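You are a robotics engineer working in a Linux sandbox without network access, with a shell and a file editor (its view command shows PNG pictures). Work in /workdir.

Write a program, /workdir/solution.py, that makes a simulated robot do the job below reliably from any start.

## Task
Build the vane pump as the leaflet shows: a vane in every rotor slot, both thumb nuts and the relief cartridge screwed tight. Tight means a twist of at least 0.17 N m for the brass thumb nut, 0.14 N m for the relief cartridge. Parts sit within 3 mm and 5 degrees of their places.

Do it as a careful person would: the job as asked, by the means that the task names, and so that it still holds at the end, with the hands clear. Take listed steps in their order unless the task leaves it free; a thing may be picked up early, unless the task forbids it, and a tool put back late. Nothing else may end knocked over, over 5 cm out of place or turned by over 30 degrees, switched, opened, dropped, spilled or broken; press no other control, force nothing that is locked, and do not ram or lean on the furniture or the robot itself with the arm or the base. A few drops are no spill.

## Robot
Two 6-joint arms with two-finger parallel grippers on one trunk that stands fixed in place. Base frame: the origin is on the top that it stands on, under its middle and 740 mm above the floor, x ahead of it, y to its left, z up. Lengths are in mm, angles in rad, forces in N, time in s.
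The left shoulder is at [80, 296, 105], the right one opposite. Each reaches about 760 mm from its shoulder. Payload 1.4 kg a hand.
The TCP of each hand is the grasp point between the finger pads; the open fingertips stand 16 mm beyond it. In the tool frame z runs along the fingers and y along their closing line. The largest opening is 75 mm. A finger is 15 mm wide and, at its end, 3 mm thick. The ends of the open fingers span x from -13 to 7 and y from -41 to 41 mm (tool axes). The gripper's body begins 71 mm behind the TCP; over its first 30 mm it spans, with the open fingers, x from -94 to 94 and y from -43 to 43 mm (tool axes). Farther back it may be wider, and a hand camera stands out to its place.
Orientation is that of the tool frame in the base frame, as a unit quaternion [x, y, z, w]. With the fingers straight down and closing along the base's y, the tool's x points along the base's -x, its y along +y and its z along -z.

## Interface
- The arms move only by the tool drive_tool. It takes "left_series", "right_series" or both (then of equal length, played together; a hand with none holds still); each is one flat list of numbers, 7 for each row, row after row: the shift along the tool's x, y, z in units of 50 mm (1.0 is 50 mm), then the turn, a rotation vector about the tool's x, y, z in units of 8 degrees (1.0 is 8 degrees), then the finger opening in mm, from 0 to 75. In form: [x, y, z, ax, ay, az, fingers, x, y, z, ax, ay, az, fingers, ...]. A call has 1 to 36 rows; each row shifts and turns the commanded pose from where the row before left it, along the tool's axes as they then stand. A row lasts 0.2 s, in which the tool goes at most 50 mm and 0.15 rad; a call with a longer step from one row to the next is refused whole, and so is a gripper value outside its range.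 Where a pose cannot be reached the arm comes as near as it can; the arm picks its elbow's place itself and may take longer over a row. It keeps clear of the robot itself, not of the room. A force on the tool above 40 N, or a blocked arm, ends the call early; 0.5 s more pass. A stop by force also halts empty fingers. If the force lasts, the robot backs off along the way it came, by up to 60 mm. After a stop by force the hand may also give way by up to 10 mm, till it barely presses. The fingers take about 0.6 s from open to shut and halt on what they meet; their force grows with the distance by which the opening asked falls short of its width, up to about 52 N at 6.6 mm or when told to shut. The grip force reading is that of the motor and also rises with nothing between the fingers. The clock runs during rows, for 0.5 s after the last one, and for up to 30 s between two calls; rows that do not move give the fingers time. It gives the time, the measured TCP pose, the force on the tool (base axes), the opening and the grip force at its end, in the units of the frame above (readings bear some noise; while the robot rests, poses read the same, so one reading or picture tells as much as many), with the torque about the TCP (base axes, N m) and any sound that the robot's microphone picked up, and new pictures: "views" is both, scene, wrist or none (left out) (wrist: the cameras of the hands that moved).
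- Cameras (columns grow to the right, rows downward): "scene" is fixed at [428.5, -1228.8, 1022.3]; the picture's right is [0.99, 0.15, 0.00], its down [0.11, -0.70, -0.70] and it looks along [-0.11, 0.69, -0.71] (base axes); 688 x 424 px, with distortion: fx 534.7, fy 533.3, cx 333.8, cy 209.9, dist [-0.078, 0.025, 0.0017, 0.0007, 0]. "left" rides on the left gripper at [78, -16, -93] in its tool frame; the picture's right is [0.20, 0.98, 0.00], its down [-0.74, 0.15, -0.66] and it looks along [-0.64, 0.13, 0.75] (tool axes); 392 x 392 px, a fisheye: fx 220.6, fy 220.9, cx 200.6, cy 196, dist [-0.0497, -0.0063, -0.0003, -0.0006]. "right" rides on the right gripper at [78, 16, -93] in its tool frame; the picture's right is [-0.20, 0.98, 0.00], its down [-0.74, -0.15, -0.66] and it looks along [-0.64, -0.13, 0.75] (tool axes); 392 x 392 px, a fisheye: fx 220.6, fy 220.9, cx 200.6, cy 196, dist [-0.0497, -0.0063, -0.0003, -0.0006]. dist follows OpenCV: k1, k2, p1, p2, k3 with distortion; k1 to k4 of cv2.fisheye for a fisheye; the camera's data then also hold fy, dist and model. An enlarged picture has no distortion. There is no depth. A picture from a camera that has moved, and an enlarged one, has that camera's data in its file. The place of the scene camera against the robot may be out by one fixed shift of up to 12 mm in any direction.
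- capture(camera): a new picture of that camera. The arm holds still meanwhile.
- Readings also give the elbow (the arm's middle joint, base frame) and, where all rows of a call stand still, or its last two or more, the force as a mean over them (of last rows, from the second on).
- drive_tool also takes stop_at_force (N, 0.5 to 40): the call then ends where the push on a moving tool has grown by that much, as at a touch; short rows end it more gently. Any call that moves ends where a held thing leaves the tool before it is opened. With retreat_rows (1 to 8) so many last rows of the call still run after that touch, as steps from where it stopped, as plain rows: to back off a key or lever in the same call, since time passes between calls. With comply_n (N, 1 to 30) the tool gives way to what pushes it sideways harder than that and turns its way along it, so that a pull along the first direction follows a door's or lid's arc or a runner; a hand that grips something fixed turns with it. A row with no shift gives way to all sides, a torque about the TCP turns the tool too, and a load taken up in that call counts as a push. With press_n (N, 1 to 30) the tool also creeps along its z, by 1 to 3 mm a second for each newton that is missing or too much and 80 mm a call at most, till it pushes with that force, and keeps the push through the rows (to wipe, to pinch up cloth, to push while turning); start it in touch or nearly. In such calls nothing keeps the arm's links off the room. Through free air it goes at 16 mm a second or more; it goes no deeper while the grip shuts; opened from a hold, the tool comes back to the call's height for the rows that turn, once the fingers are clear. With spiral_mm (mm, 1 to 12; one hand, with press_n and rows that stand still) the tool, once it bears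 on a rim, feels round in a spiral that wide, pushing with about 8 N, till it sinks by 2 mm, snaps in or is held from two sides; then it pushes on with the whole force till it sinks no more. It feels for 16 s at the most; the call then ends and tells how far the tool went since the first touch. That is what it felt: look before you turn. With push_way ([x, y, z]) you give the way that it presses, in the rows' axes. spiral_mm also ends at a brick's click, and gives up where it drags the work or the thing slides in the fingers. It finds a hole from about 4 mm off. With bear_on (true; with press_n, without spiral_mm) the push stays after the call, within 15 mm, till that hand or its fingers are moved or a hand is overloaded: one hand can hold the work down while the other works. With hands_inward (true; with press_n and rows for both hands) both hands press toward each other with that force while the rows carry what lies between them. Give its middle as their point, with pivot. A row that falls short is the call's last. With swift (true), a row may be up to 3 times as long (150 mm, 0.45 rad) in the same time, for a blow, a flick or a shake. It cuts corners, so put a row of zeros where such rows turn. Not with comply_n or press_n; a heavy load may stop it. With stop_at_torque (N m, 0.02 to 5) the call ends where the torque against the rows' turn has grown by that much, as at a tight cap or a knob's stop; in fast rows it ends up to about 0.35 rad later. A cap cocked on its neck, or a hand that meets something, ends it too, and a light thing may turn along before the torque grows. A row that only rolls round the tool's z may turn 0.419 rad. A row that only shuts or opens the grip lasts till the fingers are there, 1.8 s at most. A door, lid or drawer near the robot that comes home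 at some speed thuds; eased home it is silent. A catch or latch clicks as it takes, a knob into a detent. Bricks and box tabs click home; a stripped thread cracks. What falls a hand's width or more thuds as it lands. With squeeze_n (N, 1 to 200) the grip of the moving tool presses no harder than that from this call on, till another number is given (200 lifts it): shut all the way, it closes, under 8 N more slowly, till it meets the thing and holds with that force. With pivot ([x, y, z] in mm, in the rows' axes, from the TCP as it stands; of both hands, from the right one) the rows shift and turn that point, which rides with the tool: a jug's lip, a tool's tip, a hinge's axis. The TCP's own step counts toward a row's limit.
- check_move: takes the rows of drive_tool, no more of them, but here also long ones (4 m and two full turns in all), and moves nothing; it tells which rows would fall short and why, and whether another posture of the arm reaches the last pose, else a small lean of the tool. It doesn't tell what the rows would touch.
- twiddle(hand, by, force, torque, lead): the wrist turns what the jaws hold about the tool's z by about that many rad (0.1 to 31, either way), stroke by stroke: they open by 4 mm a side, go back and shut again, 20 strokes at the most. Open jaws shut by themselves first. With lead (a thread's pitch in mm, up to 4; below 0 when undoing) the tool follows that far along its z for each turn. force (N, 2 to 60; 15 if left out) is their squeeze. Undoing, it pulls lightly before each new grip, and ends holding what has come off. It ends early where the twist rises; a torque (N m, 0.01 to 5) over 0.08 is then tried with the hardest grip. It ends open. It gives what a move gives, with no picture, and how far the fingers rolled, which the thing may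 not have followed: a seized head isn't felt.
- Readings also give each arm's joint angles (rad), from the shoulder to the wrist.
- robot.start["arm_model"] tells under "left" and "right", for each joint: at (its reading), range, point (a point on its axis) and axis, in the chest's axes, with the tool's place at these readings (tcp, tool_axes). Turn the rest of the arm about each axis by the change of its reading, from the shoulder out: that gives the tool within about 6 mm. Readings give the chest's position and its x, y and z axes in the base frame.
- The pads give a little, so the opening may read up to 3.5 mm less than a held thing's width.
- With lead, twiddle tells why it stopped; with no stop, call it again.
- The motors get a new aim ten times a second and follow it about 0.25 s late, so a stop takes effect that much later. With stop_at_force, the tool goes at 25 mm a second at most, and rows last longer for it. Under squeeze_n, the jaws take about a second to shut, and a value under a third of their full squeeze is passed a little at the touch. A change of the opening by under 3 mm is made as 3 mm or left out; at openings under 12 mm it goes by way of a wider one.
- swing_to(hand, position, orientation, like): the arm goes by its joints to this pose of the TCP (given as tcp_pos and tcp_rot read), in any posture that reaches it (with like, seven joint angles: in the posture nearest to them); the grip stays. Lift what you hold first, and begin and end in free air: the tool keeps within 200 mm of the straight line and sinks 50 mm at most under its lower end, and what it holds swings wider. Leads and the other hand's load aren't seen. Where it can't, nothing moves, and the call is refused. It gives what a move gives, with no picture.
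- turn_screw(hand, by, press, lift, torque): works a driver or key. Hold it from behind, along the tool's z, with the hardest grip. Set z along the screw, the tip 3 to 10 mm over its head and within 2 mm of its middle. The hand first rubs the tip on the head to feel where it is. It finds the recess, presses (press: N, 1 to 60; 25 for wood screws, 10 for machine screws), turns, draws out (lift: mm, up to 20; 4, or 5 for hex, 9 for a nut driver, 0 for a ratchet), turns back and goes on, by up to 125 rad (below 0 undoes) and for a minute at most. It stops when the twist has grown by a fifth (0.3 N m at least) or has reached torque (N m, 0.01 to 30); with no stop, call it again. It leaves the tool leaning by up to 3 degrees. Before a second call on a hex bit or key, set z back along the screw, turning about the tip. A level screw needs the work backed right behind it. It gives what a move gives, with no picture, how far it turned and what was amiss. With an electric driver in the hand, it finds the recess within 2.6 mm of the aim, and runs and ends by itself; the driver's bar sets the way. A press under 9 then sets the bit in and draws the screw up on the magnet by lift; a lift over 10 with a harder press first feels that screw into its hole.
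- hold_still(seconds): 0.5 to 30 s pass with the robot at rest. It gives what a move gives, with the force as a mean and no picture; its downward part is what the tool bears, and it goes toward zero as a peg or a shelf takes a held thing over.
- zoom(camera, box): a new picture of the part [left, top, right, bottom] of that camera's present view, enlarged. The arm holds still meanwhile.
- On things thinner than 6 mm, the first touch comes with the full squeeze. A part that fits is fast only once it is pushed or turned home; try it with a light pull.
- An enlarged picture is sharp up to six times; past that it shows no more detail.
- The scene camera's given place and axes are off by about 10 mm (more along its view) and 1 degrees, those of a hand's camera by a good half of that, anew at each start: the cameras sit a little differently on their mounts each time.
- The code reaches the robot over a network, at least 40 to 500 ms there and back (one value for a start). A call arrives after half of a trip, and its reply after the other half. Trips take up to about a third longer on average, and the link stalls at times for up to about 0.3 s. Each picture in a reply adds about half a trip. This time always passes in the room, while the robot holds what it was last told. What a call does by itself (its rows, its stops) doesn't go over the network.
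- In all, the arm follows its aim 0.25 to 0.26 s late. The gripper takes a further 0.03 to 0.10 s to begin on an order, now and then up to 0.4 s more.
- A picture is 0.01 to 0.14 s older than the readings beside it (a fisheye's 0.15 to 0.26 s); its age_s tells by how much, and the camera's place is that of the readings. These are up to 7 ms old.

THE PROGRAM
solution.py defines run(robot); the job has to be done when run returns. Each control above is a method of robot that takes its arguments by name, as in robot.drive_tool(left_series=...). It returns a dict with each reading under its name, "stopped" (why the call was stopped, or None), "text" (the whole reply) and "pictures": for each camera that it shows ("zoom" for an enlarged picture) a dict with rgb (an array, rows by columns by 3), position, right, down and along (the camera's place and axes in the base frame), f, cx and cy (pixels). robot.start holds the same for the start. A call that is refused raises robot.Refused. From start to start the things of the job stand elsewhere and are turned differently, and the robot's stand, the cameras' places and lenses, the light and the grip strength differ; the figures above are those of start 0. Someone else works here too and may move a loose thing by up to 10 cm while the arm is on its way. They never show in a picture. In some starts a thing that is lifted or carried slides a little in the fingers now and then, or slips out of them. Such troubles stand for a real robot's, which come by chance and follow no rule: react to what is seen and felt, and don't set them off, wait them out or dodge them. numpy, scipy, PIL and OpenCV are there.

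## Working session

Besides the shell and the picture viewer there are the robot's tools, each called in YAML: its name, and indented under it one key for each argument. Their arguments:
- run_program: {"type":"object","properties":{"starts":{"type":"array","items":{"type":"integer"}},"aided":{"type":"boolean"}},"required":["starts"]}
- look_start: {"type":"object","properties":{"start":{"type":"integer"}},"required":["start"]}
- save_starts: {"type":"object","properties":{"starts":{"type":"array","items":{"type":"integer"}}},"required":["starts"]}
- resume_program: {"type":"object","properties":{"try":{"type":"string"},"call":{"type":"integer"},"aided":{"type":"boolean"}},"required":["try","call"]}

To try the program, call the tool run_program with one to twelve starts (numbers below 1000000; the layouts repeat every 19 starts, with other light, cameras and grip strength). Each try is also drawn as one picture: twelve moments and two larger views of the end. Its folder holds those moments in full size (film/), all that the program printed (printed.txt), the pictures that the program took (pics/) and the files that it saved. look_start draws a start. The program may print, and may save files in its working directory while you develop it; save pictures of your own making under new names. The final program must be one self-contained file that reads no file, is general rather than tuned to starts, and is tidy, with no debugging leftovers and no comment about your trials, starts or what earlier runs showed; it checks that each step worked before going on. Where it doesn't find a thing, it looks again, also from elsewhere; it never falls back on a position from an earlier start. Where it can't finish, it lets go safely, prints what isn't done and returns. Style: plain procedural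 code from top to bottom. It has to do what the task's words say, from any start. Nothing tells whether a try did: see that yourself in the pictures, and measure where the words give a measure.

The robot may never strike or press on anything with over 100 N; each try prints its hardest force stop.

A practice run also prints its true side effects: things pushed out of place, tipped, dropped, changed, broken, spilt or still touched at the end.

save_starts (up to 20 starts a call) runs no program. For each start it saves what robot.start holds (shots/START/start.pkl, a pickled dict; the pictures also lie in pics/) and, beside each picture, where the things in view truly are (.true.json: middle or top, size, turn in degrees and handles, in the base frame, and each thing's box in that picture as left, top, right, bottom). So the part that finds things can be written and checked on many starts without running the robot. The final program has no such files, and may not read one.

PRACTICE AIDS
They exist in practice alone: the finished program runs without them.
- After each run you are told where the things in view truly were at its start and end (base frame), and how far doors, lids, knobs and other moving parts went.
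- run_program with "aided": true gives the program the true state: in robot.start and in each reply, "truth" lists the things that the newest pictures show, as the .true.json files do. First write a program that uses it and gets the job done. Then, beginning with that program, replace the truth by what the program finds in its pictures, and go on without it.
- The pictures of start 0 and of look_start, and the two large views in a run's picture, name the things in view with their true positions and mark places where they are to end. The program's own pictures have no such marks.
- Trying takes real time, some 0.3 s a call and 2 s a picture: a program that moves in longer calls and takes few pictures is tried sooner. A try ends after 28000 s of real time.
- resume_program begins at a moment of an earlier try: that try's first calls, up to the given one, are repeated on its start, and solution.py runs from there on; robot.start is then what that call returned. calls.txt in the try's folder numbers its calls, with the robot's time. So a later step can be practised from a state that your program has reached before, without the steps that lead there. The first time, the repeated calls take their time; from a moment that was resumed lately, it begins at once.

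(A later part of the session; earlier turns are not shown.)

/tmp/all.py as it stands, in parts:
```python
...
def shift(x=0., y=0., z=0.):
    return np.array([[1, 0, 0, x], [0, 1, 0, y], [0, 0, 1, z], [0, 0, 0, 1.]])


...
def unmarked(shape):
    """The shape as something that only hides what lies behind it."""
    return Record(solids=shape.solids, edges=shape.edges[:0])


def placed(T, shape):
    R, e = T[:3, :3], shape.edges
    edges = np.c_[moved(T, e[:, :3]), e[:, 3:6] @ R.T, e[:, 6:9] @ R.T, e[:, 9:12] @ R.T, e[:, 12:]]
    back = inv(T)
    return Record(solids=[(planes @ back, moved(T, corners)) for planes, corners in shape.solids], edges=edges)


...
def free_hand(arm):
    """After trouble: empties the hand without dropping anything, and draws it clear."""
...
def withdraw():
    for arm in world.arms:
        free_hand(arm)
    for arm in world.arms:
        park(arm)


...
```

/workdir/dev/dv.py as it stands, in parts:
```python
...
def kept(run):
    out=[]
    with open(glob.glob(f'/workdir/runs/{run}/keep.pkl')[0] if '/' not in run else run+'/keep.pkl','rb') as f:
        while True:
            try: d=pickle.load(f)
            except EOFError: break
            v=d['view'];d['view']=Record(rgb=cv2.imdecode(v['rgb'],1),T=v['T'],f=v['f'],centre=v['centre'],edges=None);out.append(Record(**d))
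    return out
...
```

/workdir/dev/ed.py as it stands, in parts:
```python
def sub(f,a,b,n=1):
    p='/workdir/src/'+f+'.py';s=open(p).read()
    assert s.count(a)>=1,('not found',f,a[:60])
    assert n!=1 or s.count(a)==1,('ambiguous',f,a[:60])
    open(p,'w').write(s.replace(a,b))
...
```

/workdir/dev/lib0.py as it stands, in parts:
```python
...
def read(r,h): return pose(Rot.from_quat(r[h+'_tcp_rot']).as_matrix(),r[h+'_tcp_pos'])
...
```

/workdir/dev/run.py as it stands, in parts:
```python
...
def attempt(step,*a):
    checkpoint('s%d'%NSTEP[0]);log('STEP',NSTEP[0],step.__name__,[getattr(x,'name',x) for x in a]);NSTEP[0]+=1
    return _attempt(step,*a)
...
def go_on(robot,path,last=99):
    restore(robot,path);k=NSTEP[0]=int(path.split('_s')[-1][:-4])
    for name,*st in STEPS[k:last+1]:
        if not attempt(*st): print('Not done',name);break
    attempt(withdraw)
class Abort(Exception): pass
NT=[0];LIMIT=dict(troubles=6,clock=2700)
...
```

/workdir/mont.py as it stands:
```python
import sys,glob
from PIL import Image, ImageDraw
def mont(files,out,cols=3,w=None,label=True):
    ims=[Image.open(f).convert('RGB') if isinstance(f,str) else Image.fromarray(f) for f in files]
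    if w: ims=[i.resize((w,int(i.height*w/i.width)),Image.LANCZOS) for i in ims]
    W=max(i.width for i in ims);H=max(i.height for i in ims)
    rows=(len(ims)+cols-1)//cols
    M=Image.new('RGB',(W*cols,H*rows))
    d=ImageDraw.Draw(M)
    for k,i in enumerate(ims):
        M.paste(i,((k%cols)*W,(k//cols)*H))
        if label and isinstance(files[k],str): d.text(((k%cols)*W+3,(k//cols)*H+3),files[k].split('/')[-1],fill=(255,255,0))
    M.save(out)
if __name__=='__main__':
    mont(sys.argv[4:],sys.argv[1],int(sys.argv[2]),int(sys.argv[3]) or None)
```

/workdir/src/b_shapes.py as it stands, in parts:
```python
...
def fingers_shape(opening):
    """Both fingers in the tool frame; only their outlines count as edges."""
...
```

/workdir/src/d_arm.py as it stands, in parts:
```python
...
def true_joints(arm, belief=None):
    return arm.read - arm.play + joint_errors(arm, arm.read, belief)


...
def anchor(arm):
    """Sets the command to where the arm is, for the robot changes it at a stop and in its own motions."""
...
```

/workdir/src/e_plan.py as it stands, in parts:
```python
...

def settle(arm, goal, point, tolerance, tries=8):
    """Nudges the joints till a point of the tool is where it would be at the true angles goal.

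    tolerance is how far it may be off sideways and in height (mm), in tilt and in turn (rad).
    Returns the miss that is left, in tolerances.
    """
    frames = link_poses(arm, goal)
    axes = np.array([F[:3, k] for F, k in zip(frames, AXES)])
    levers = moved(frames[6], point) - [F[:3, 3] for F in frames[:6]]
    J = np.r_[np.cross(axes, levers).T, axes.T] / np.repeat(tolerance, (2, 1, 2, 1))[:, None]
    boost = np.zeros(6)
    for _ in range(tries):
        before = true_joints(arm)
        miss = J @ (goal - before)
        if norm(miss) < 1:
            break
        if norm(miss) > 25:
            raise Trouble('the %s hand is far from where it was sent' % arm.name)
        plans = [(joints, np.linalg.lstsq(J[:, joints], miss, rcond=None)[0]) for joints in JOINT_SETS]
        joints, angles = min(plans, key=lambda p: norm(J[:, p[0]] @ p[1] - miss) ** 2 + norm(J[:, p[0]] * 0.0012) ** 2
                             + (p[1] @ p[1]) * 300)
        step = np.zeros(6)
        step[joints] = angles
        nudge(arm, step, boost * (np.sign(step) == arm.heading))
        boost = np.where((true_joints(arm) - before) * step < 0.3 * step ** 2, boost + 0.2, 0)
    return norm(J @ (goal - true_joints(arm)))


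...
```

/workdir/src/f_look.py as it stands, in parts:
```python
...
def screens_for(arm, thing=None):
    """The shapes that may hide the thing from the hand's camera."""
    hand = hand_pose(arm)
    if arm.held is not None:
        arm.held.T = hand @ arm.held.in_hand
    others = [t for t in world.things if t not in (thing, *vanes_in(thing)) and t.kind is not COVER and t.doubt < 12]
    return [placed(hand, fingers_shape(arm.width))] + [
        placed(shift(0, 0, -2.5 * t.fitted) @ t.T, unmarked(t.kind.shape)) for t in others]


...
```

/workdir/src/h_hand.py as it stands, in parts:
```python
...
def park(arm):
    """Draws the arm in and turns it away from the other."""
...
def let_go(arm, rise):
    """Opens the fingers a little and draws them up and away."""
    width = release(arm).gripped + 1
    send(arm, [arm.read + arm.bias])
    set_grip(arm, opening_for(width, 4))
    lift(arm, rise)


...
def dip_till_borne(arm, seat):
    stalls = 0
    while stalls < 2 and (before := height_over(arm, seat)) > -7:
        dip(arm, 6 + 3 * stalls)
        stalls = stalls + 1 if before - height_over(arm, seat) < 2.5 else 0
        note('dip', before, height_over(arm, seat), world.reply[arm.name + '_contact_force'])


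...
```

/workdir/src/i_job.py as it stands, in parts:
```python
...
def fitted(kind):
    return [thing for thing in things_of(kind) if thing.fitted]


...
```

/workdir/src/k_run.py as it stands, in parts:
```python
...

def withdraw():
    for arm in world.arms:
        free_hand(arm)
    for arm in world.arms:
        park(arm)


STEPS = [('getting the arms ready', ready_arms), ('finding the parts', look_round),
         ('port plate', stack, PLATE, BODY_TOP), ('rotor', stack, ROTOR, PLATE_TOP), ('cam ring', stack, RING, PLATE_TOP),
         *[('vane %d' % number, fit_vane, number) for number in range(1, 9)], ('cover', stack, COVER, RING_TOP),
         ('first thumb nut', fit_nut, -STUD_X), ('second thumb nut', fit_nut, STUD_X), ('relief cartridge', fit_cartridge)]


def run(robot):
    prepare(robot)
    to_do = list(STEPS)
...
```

View /workdir/v/a.png

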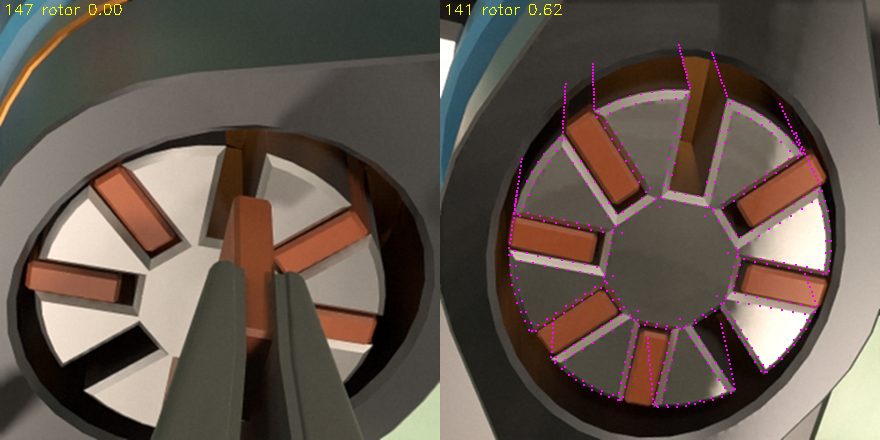

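```bash
cd /workdir; cat > dev/t50.py <<'E'
exec(open('/workdir/dev/dv.py').read())
K={k.n:k for k in kept('028_start68')}
for n in sorted(K):
    k=K[n]
    if k.tag=='rotor' and n>60: print(n,k.T[:3,3],k.T0[:3,3],[ (nm,T[:3,3].round(1)) for nm,T,d in k.things if nm in('cam ring','pump body')])
E
python dev/t50.py | tail -32
```

```text
98 [374.61 169.81  52.41] [375.07 169.41  52.82] [('pump body', array([376.2, 170.2,  -0.6])), ('cam ring', array([376. , 169.6,  52.9]))]
99 [375.13 169.42  52.31] [374.61 169.81  52.41] [('pump body', array([376.2, 170.2,  -0.6])), ('cam ring', array([376. , 169.6,  52.9]))]
105 [375.37 170.08  52.17] [375.13 169.42  52.31] [('pump body', array([376.2, 170.2,  -0.6])), ('cam ring', array([376. , 169.6,  52.9]))]
107 [374.98 169.92  51.81] [375.37 170.08  52.17] [('pump body', array([376.2, 170.2,  -0.6])), ('cam ring', array([376. , 169.6,  52.9]))]
108 [375.17 170.08  52.18] [374.98 169.92  51.81] [('pump body', array([376.2, 170.2,  -0.6])), ('cam ring', array([376. , 169.6,  52.9]))]
114 [374.93 167.99  52.73] [375.17 170.08  52.18] [('pump body', array([376.2, 170.2,  -0.6])), ('cam ring', array([376. , 169.6,  52.9]))]
116 [375.41 169.72  51.62] [374.93 167.99  52.73] [('pump body', array([376.2, 170.2,  -0.6])), ('cam ring', array([376. , 169.6,  52.9]))]
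118 [375.25 169.85  51.53] [375.41 169.72  51.62] [('pump body', array([376.2, 170.2,  -0.6])), ('cam ring', array([376. , 169.6,  52.9]))]
119 [375.59 169.84  51.95] [375.25 169.85  51.53] [('pump body', array([376.2, 170.2,  -0.6])), ('cam ring', array([376. , 169.6,  52.9]))]
125 [375.35 168.54  51.8 ] [375.59 169.84  51.95] [('pump body', array([376.2, 170.2,  -0.6])), ('cam ring', array([376. , 169.6,  52.9]))]
127 [375.58 169.33  52.03] [375.35 168.54  51.8 ] [('pump body', array([376.2, 170.2,  -0.6])), ('cam ring', array([376. , 169.6,  52.9]))]
129 [375.57 168.99  51.78] [375.58 169.33  52.03] [('pump body', array([376.2, 170.2,  -0.6])), ('cam ring', array([376. , 169.6,  52.9]))]
130 [375.48 169.15  51.59] [375.57 168.99  51.78] [('pump body', array([376.2, 170.2,  -0.6])), ('cam ring', array([376. , 169.6,  52.9]))]
136 [375.52 169.05  50.61] [375.48 169.15  51.59] [('pump body', array([376.2, 170.2,  -0.6])), ('cam ring', array([376. , 169.6,  52.9]))]
138 [376.05 170.29  50.73] [375.52 169.05  50.61] [('pump body', array([376.2, 170.2,  -0.6])), ('cam ring', array([376. , 169.6,  52.9]))]
140 [375.99 169.9   50.68] [376.05 170.29  50.73] [('pump body', array([376.2, 170.2,  -0.6])), ('cam ring', array([376. , 169.6,  52.9]))]
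141 [375.22 170.94  49.63] [375.99 169.9   50.68] [('pump body', array([376.2, 170.2,  -0.6])), ('cam ring', array([376. , 169.6,  52.9]))]
147 [370.12 165.84  49.63] [375.22 170.94  49.63] [('pump body', array([376.2, 170.2,  -0.6])), ('cam ring', array([376. , 169.6,  52.9]))]
148 [370.12 165.84  49.63] [375.22 170.94  49.63] [('pump body', array([376.2, 170.2,  -0.6])), ('cam ring', array([376. , 169.6,  52.9]))]
149 [370.12 165.84  49.63] [375.22 170.94  49.63] [('pump body', array([376.2, 170.2,  -0.6])), ('cam ring', array([376. , 169.6,  52.9]))]
160 [370.12 165.84  49.63] [375.22 170.94  49.63] [('pump body', array([376.2, 170.2,  -0.6])), ('cam ring', array([376. , 169.6,  52.9]))]
161 [370.12 165.84  49.63] [375.22 170.94  49.63] [('pump body', array([376.2, 170.2,  -0.6])), ('cam ring', array([376. , 169.6,  52.9]))]
162 [370.12 165.84  49.63] [375.22 170.94  49.63] [('pump body', array([376.2, 170.2,  -0.6])), ('cam ring', array([376. , 169.6,  52.9]))]
171 [370.12 165.84  49.63] [375.22 170.94  49.63] [('pump body', array([376.2, 170.2,  -0.6])), ('cam ring', array([376. , 169.6,  52.9]))]
172 [370.12 165.84  49.63] [375.22 170.94  49.63] [('pump body', array([376.2, 170.2,  -0.6])), ('cam ring', array([376. , 169.6,  52.9]))]
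173 [370.12 165.84  49.63] [375.22 170.94  49.63] [('pump body', array([376.2, 170.2,  -0.6])), ('cam ring', array([376. , 169.6,  52.9]))]
182 [370.12 165.84  49.63] [375.22 170.94  49.63] [('pump body', array([376.2, 170.2,  -0.6])), ('cam ring', array([376. , 169.6,  52.9]))]
183 [370.12 165.84  49.63] [375.22 170.94  49.63] [('pump body', array([376.2, 170.2,  -0.6])), ('cam ring', array([376. , 169.6,  52.9]))]
184 [370.12 165.84  49.63] [375.22 170.94  49.63] [('pump body', array([376.2, 170.2,  -0.6])), ('cam ring', array([376. , 169.6,  52.9]))]
193 [370.12 165.84  49.63] [375.22 170.94  49.63] [('pump body', array([376.2, 170.2,  -0.6])), ('cam ring', array([376. , 169.6,  52.9]))]
194 [370.12 165.84  49.63] [375.22 170.94  49.63] [('pump body', array([376.2, 170.2,  -0.6])), ('cam ring', array([376. , 169.6,  52.9]))]
195 [370.12 165.84  49.63] [375.22 170.94  49.63] [('pump body', array([376.2, 170.2,  -0.6])), ('cam ring', array([376. , 169.6,  52.9]))]
```

```bash
cd /workdir; cat dev/rec.py; python dev/rec.py 028_start68 172 191; sed -n '/^ 189.9/,/^ 240/p' runs/028_start68/log.txt | cut -c1-170 | head -20
```

```text
# rec.py run t0 t1 : commanded and reached joints
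exec(open('/workdir/dev/dv.py').read())
np.set_printoptions(precision=3,suppress=True,linewidth=200)
for r in load(sys.argv[1])['rec']:
    if float(sys.argv[2])<=r['clock']<=float(sys.argv[3]):
        arm=Record(base=np.array([60,300*(1 if r['h']=='left' else -1),105.]))
        print('%.1f'%r['clock'],r['h'][0],len(r['aims']),r['r1'],'lag',((r['aims'][-1]-r['r1'])*1000).round().astype(int),'tcp',tool_pose(arm,r['r1'])[:3,3].round(1),r['F'],r['o'] or '')
174.1 l 11 [ 0.043  0.947  0.682  1.46  -0.012  0.994] lag [  3  19 -12  11 -15  17] tcp [532.2 281.3  64.2] [-9.2, -1.0, -2.0] 
176.8 l 4 [0.035 1.008 0.673 1.462 0.005 1.009] lag [ -4  21 -21  11   9   9] tcp [530.8 280.   38.3] [-9.8, -0.1, -1.1] 
178.5 l 4 [0.035 1.003 0.769 1.379 0.    0.995] lag [ -3 -20  12 -17 -10  -5] tcp [529.4 279.4  16.7] [10.6, 1.4, 2.6] 
180.6 l 2 [ 0.039  1.004  0.769  1.363 -0.011  1.004] lag [ -1   3 -23   3 -10  15] tcp [533.7 279.4  16.3] [-1.6, 1.0, -0.2] 
181.9 l 2 [ 0.04   1.003  0.77   1.365 -0.009  1.007] lag [  2   5 -28  22  -2  -1] tcp [533.  280.1  16.2] [-2.4, -0.4, -1.2] 
183.3 l 2 [ 0.04   1.004  0.759  1.38  -0.009  1.004] lag [  2   4 -19  10   0 -13] tcp [531.9 280.3  18.8] [-1.8, -0.9, -0.8] 
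184.7 l 2 [ 0.04   1.004  0.772  1.371 -0.009  1.002] lag [  3   4   2  -4   0 -13] tcp [531.  280.3  15.6] [0.9, -0.5, 2.1] 
186.0 l 2 [ 0.04   1.003  0.773  1.372 -0.009  1.002] lag [  3   6 -27  16   0   2] tcp [530.6 280.3  16. ] [-6.8, -0.3, -2.1] 
187.3 l 2 [ 0.04   1.007  0.765  1.381 -0.009  1.002] lag [  2   1 -22   9   0   2] tcp [530.1 280.4  16.4] [-5.4, -1.4, -2.7] 
188.6 l 2 [ 0.04   1.006  0.748  1.377 -0.009  1.002] lag [ 3  5 -5 -9  0  1] tcp [534.8 280.4  20.6] [-7.7, -0.3, -0.4] 
189.9 l 2 [ 0.04   1.005  0.752  1.377 -0.009  1.004] lag [ 2  6 18  2  0  0] tcp [534.  280.4  20.2] [3.7, 0.2, 1.3] 
 189.9 TROUBLE the fingers did not get round the port plate
 189.9     pick:97 < fetch:96 < fit_part:154 < stack:171 < attempt:49
 197.0 plan port plate tilt 0.0 [-0.15  0.79  1.16  1.2   0.01 -1.89] [-0.26  0.3   1.73  1.12 -0.    1.44]
 253.2 #33 port plate l f621 score 0.60 len 3588 [-2.22  0.62  0.47  0.08  0.3   0.03]
 257.3 #34 port plate l f580 score 0.56 len 3805 [ 0.24 -0.57 -0.5   0.01  0.13 -0.13]
 263.9 picked port plate miss 0.7 [-0.37 -0.29  0.16 -0.    0.    0.  ] width 59.2 56.0
 267.5 #35 held port plate l f564 score 0.60 len 3633 [ 0.3   0.16  0.36  0.22  0.06 -0.02]
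 272.5 #36 held port plate l f561 score 0.61 len 3505 [ 0.02  0.02  0.02  0.01  0.03 -0.01]
 272.5 #37 pump l f350 score 0.60 len 2802 [ 0.99 -0.16  1.01  0.02 -0.19 -0.28]
 282.3 lined miss 0.7 [-0.11 -0.32 55.4  -0.01  0.01  0.  ] moved 28.7
 282.3 #38 held port plate l f561 score 0.60 len 3493 [ 0.01 -0.01  0.03  0.01  0.01 -0.  ]
 282.3 #39 pump l f338 score 0.60 len 2779 [ 1.19 -0.44  0.13 -0.01 -0.28  0.09]
 294.5 lined miss 1.3 [-0.21  0.13 53.25 -0.    0.01 -0.  ] moved 4.9
 294.5 #40 held port plate l f561 score 0.61 len 3619 [ 0.    0.   -0.01  0.02  0.01  0.  ]
 294.5 #41 pump l f336 score 0.60 len 2783 [ 0.14  0.24  0.49  0.11 -0.07  0.07]
 300.3 lined miss 0.9 [-0.04 -0.39 54.16 -0.    0.01 -0.  ] moved 2.1
 300.3 #42 held port plate l f561 score 0.60 len 3619 [-0.   -0.    0.01  0.01 -0.01  0.  ]
 300.3 #43 pump l f338 score 0.60 len 2782 [ 1.27 -0.11  0.95  0.16 -0.28  0.07]
 312.7 lined miss 1.0 [-0.08 -0.68 55.32 -0.01  0.01 -0.  ] moved 5.8
 314.4 dipped [-0.05 -0.59 44.82  0.02  0.02 -0.  ] entry 51.599999999999994 [-2.9, 0.8, -2.7]
```

```bash
cd /workdir; grep -l "slipped out" runs/*/log.txt; for f in $(grep -l "slipped out" runs/*/log.txt); do grep -B6 -A8 -m1 "slipped out" $f | cut -c1-160; done; ls runs | tail -40 | tr '\n' ' '; grep -h "TROUBLE" runs/02[5-8]*/log.txt | sed 's/^ *[0-9.]* //' | sort | uniq -c | sort -rn
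```

```text
014_start1 015_start12 015_start2 015_start4 016_start12 017_start2 018_start12 019_start2 020_start2 021_start19 021_start20 021_start22 021_start25 021_start26 021_start27 021_start28 021_start30 021_start32 021_start35 021_start37 022_start2 022_start4 023_start4 024_start38 024_start39 024_start40 024_start41 024_start43 024_start45 024_start46 024_start47 024_start48 024_start49 024_start50 024_start51 025_start8 026_start8 027_start2 028_start59 028_start68       5 TROUBLE the rotor does not show
      1 note('TROUBLE', trouble)
      1 TROUBLE the fingers did not get round the port plate
```

```bash
cd /workdir; grep -c "picked" runs/02[1-8]*/log.txt | tr '\n' ' '; echo; grep -h "TROUBLE" runs/02[1-4]*/log.txt | sed 's/^ *[0-9.]* //' | sort | uniq -c | sort -rn; grep -l "slip\|left the" runs/*/calls.txt runs/*/printed.txt runs/*/log.txt 2>/dev/null; ls runs/028_start59; tail -5 runs/028_start59/log.txt
```

```text
runs/021_start19/log.txt:0 runs/021_start20/log.txt:0 runs/021_start22/log.txt:0 runs/021_start25/log.txt:0 runs/021_start26/log.txt:0 runs/021_start27/log.txt:0 runs/021_start28/log.txt:0 runs/021_start30/log.txt:0 runs/021_start32/log.txt:0 runs/021_start35/log.txt:0 runs/021_start37/log.txt:0 runs/022_start2/log.txt:0 runs/022_start4/log.txt:0 runs/023_start4/log.txt:11 runs/024_start38/log.txt:16 runs/024_start39/log.txt:17 runs/024_start40/log.txt:13 runs/024_start41/log.txt:18 runs/024_start43/log.txt:2 runs/024_start45/log.txt:11 runs/024_start46/log.txt:1 runs/024_start47/log.txt:13 runs/024_start48/log.txt:13 runs/024_start49/log.txt:18 runs/024_start50/log.txt:17 runs/024_start51/log.txt:12 runs/025_start8/log.txt:0 runs/026_start8/log.txt:0 runs/027_start2/log.txt:0 runs/028_start59/log.txt:16 runs/028_start68/log.txt:14 
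     13 TROUBLE the vane does not go into a pocket
      9 TROUBLE the right hand is far from where it was sent
      8 note('TROUBLE', trouble)
      6 TROUBLE the fingers did not get round the cam ring
      5 TROUBLE the thumb nut does not come within reach
      5 TROUBLE the fingers did not close on the vane
      5 TROUBLE no arm can fetch the thumb nut
      3 TROUBLE the vane does not sit in the fingers as it should
      3 TROUBLE the vane does not go into its place
      2 TROUBLE the port plate is not where it was
      2 TROUBLE the fingers did not get round the cover
      1 TROUBLE the vane lies otherwise than it seemed
      1 TROUBLE the vane is not where it was
      1 TROUBLE the vane is not on its seat
      1 TROUBLE the vane has stuck 4 mm over its seat
      1 TROUBLE the vane has stuck 17 mm over its seat
      1 TROUBLE the vane cannot be fitted as it sits in the fingers
      1 TROUBLE the thumb nut is not where it was
      1 TROUBLE the rotor is not where it was
      1 TROUBLE the right arm was stopped: stopped in row 4 (right hand): the held thing left the tool; the commanded pose is now the measured one
      1 TROUBLE the right arm was stopped: stopped in row 1 (right hand): the force on the tool passed its limit at 40 N (the readings are from after the stop); the commanded pose is now the measured one
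      1 TROUBLE the right arm finds no free way
      1 TROUBLE the pump body does not show
      1 TROUBLE the fingers did not get round the port plate
      1 TROUBLE the fingers did not close on the cover
      1 TROUBLE a place is beyond the reach of the right arm
runs/016_start12/printed.txt
runs/024_start50/printed.txt
runs/016_start12/log.txt
runs/024_start50/log.txt
calls.txt
ck_s0.pkl
ck_s1.pkl
ck_s10.pkl
ck_s11.pkl
ck_s12.pkl
ck_s13.pkl
ck_s14.pkl
ck_s15.pkl
ck_s16.pkl
ck_s17.pkl
ck_s2.pkl
ck_s3.pkl
ck_s4.pkl
ck_s5.pkl
ck_s6.pkl
ck_s7.pkl
ck_s8.pkl
ck_s9.pkl
data.pkl
film
film.png
keep.pkl
log.txt
pics
printed.txt
solution.py
1810.1 #282 pump r f159 score 0.38 len 2593 [ 0.73 -0.46 -0.6  -0.54 -0.04  0.08]
1810.1 #283 seated relief cartridge r f1267 score 0.37 len 2208 [ 0.61 -1.21 -0.28 -0.24 -0.1   4.69]
1810.1 CHECKPOINT s17 call 3019
1810.1 STEP 17 withdraw []
1820.2 cpu 187.845255137
```

```bash
cd /workdir; for r in 016_start12 024_start50; do grep -B7 -A14 -m1 "left the" runs/$r/log.txt | cut -c1-170; echo; done
```

```text
  File "solution.py", line 32, in turn
    return follow(arm,[joints_for(arm,Tof(a,dz)) for a,dz in zip(yaws,np.linspace(dz0,dz1,len(yaws)))],**o)
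  File "/workdir/src/e_plan.py", line 167, in follow
    return send(arm, aims, grip, **options)
  File "<string>", line 32, in send
  File "/workdir/src/d_arm.py", line 139, in send
    raise Trouble('the %s arm was stopped: %s' % (arm.name, reply['stopped']))
<run_path>.Trouble: the right arm was stopped: stopped in row 15 (right hand): the held thing left the tool; the commanded pose is now the measured one

 425.8 cpu 6.042756206

 107.2 CHECKPOINT s2 call 65
 107.2 STEP 2 stack ['port plate', 44.0]
 114.7 #38 port plate r f500 score 0.59 len 1642 [ 4.54 -2.57  2.19 -0.13 -0.28  0.38]
 114.7 plan port plate tilt 0.0 [ 0.36  0.76  1.19  1.18  0.   -1.76] [ 0.46  0.25  1.8   1.1   0.   -1.26]
 122.6 #39 port plate r f615 score 0.54 len 3035 [-2.18  0.17 -0.43  0.11  0.12 -0.31]
 126.1 #40 port plate r f582 score 0.50 len 3398 [ 0.84 -0.32  0.15 -0.34 -0.22  0.28]
 132.3 picked port plate miss 0.9 [-0.21 -0.6   0.46  0.   -0.    0.01] width 59.1 52.6
 137.3 TROUBLE the right arm was stopped: stopped in row 4 (right hand): the held thing left the tool; the commanded pose is now the measured one
 137.3     send:139 < send:34 < follow:169 < line:200 < pick:105 < fetch:96 < fit_part:142 < stack:159 < attempt:49
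 148.5 #41 wide r f206 score 0.00 len 0 [0. 0. 0. 0. 0. 0.]
 148.5 #42 ? port plate r f768 score 0.62 len 1683 [  3.13  -1.11   0.64   0.13  -0.09 100.04]
 152.3 #43 port plate r f515 score 0.62 len 1772 [ 0.82 -0.38  0.98 -0.12 -0.16  0.16]
 152.3 plan port plate tilt 0.0 [ 0.35  0.81  1.11  1.22  0.   -1.75] [ 0.46  0.25  1.8   1.1   0.   -1.26]
 160.1 #44 port plate r f614 score 0.52 len 3036 [-1.53  1.21 -0.62  0.28  0.09  0.01]
 163.4 #45 port plate r f586 score 0.52 len 3393 [ 0.7  -0.43 -0.4  -0.27 -0.18  0.05]
 167.9 picked port plate miss 1.0 [ 0.44  0.33 -0.73  0.    0.    0.  ] width 59.1 53.4
 170.7 #46 held port plate r f562 score 0.57 len 3234 [-0.26 -0.    0.95  0.06  0.06  0.09]
 174.8 #47 held port plate r f562 score 0.56 len 3223 [ 0.    0.04 -0.09  0.   -0.02  0.01]
 174.8 #48 pump r f394 score 0.55 len 2784 [-0.27 -0.02 -0.12  0.03  0.22 -0.06]
 182.4 lined miss 0.7 [ 0.46 -0.34 55.4  -0.01  0.    0.  ] moved 19.9
 182.4 #49 held port plate r f562 score 0.53 len 3222 [-0.02  0.   -0.01 -0.01  0.01 -0.  ]
 182.4 #50 pump r f391 score 0.55 len 2801 [ 0.76  1.33  0.98  0.21  0.05 -0.11]
```

```bash
cd /workdir; cat > /tmp/e.py <<'E'
exec(open('/workdir/dev/ed.py').read())
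sub('f_look',"""    return [placed(hand, fingers_shape(arm.width))] + [
        placed(shift(0, 0, -2.5 * t.fitted) @ t.T, unmarked(t.kind.shape)) for t in others]
""","""    screens = [placed(hand, fingers_shape(arm.width))]
    for other in others:  # the ring's solid has no bore, so it is kept below the top of the rotor in it
        over = max(0., (other.T - thing.T)[2, 3]) if other.kind is RING and thing in fitted(ROTOR) else 0.
        screens.append(placed(shift(0, 0, -2.5 * other.fitted - over) @ other.T, unmarked(other.kind.shape)))
    return screens
""")
sub('e_plan',"""    for _ in range(tries):
        before = true_joints(arm)
        miss = J @ (goal - before)
        if norm(miss) < 1:
""","""    for k in range(tries):
        before = true_joints(arm)
        miss = J @ (goal - before)
        if norm(miss) < 1 + (k / tries) ** 2:
""")
sub('e_plan',"tolerance, tries=8):","tolerance, tries=10):")
sub('k_run',"""def withdraw():
    for arm in world.arms:
        free_hand(arm)
    for arm in world.arms:
        park(arm)
""","""def withdraw():
    for arm in world.arms:
        free_hand(arm)
    for arm in world.arms:
        park(arm)


def lay_down():
    \"\"\"The last resort: lowers what a hand still holds till it is borne, and lets it go there.\"\"\"
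    for arm in world.arms:
        if arm.held is not None:
            anchor(arm)
            dip_till_borne(arm, shift(0, 0, arm.held.kind.rest))
            let_go(arm, 35)
""")
sub('k_run',"""    attempt(withdraw)
""","""    if not attempt(withdraw):
        attempt(lay_down)
""")
E
cat dev/ed.py; python /tmp/e.py; grep -n "tries" src/*.py
```

```text
def sub(f,a,b,n=1):
    p='/workdir/src/'+f+'.py';s=open(p).read()
    assert s.count(a)>=1,('not found',f,a[:60])
    assert n!=1 or s.count(a)==1,('ambiguous',f,a[:60])
    open(p,'w').write(s.replace(a,b))
def swap(f,name,new):
    """replaces the function name by the text new"""
    import re
    p='/workdir/src/'+f+'.py';s=open(p).read()
    m=re.search(r'^def %s\(.*?(?=^\S|\Z)'%name,s,re.S|re.M) 
    a=m.start();m2=re.compile(r'\n\n\n(?=\S)|\n*\Z').search(s,a)
    open(p,'w').write(s[:a]+new.strip('\n')+s[m2.start():] if new else s[:a]+s[m2.end():])
src/e_plan.py:238:def settle(arm, goal, point, tolerance, tries=10):
src/e_plan.py:249:    for k in range(tries):
src/e_plan.py:252:        if norm(miss) < 1 + (k / tries) ** 2:
```

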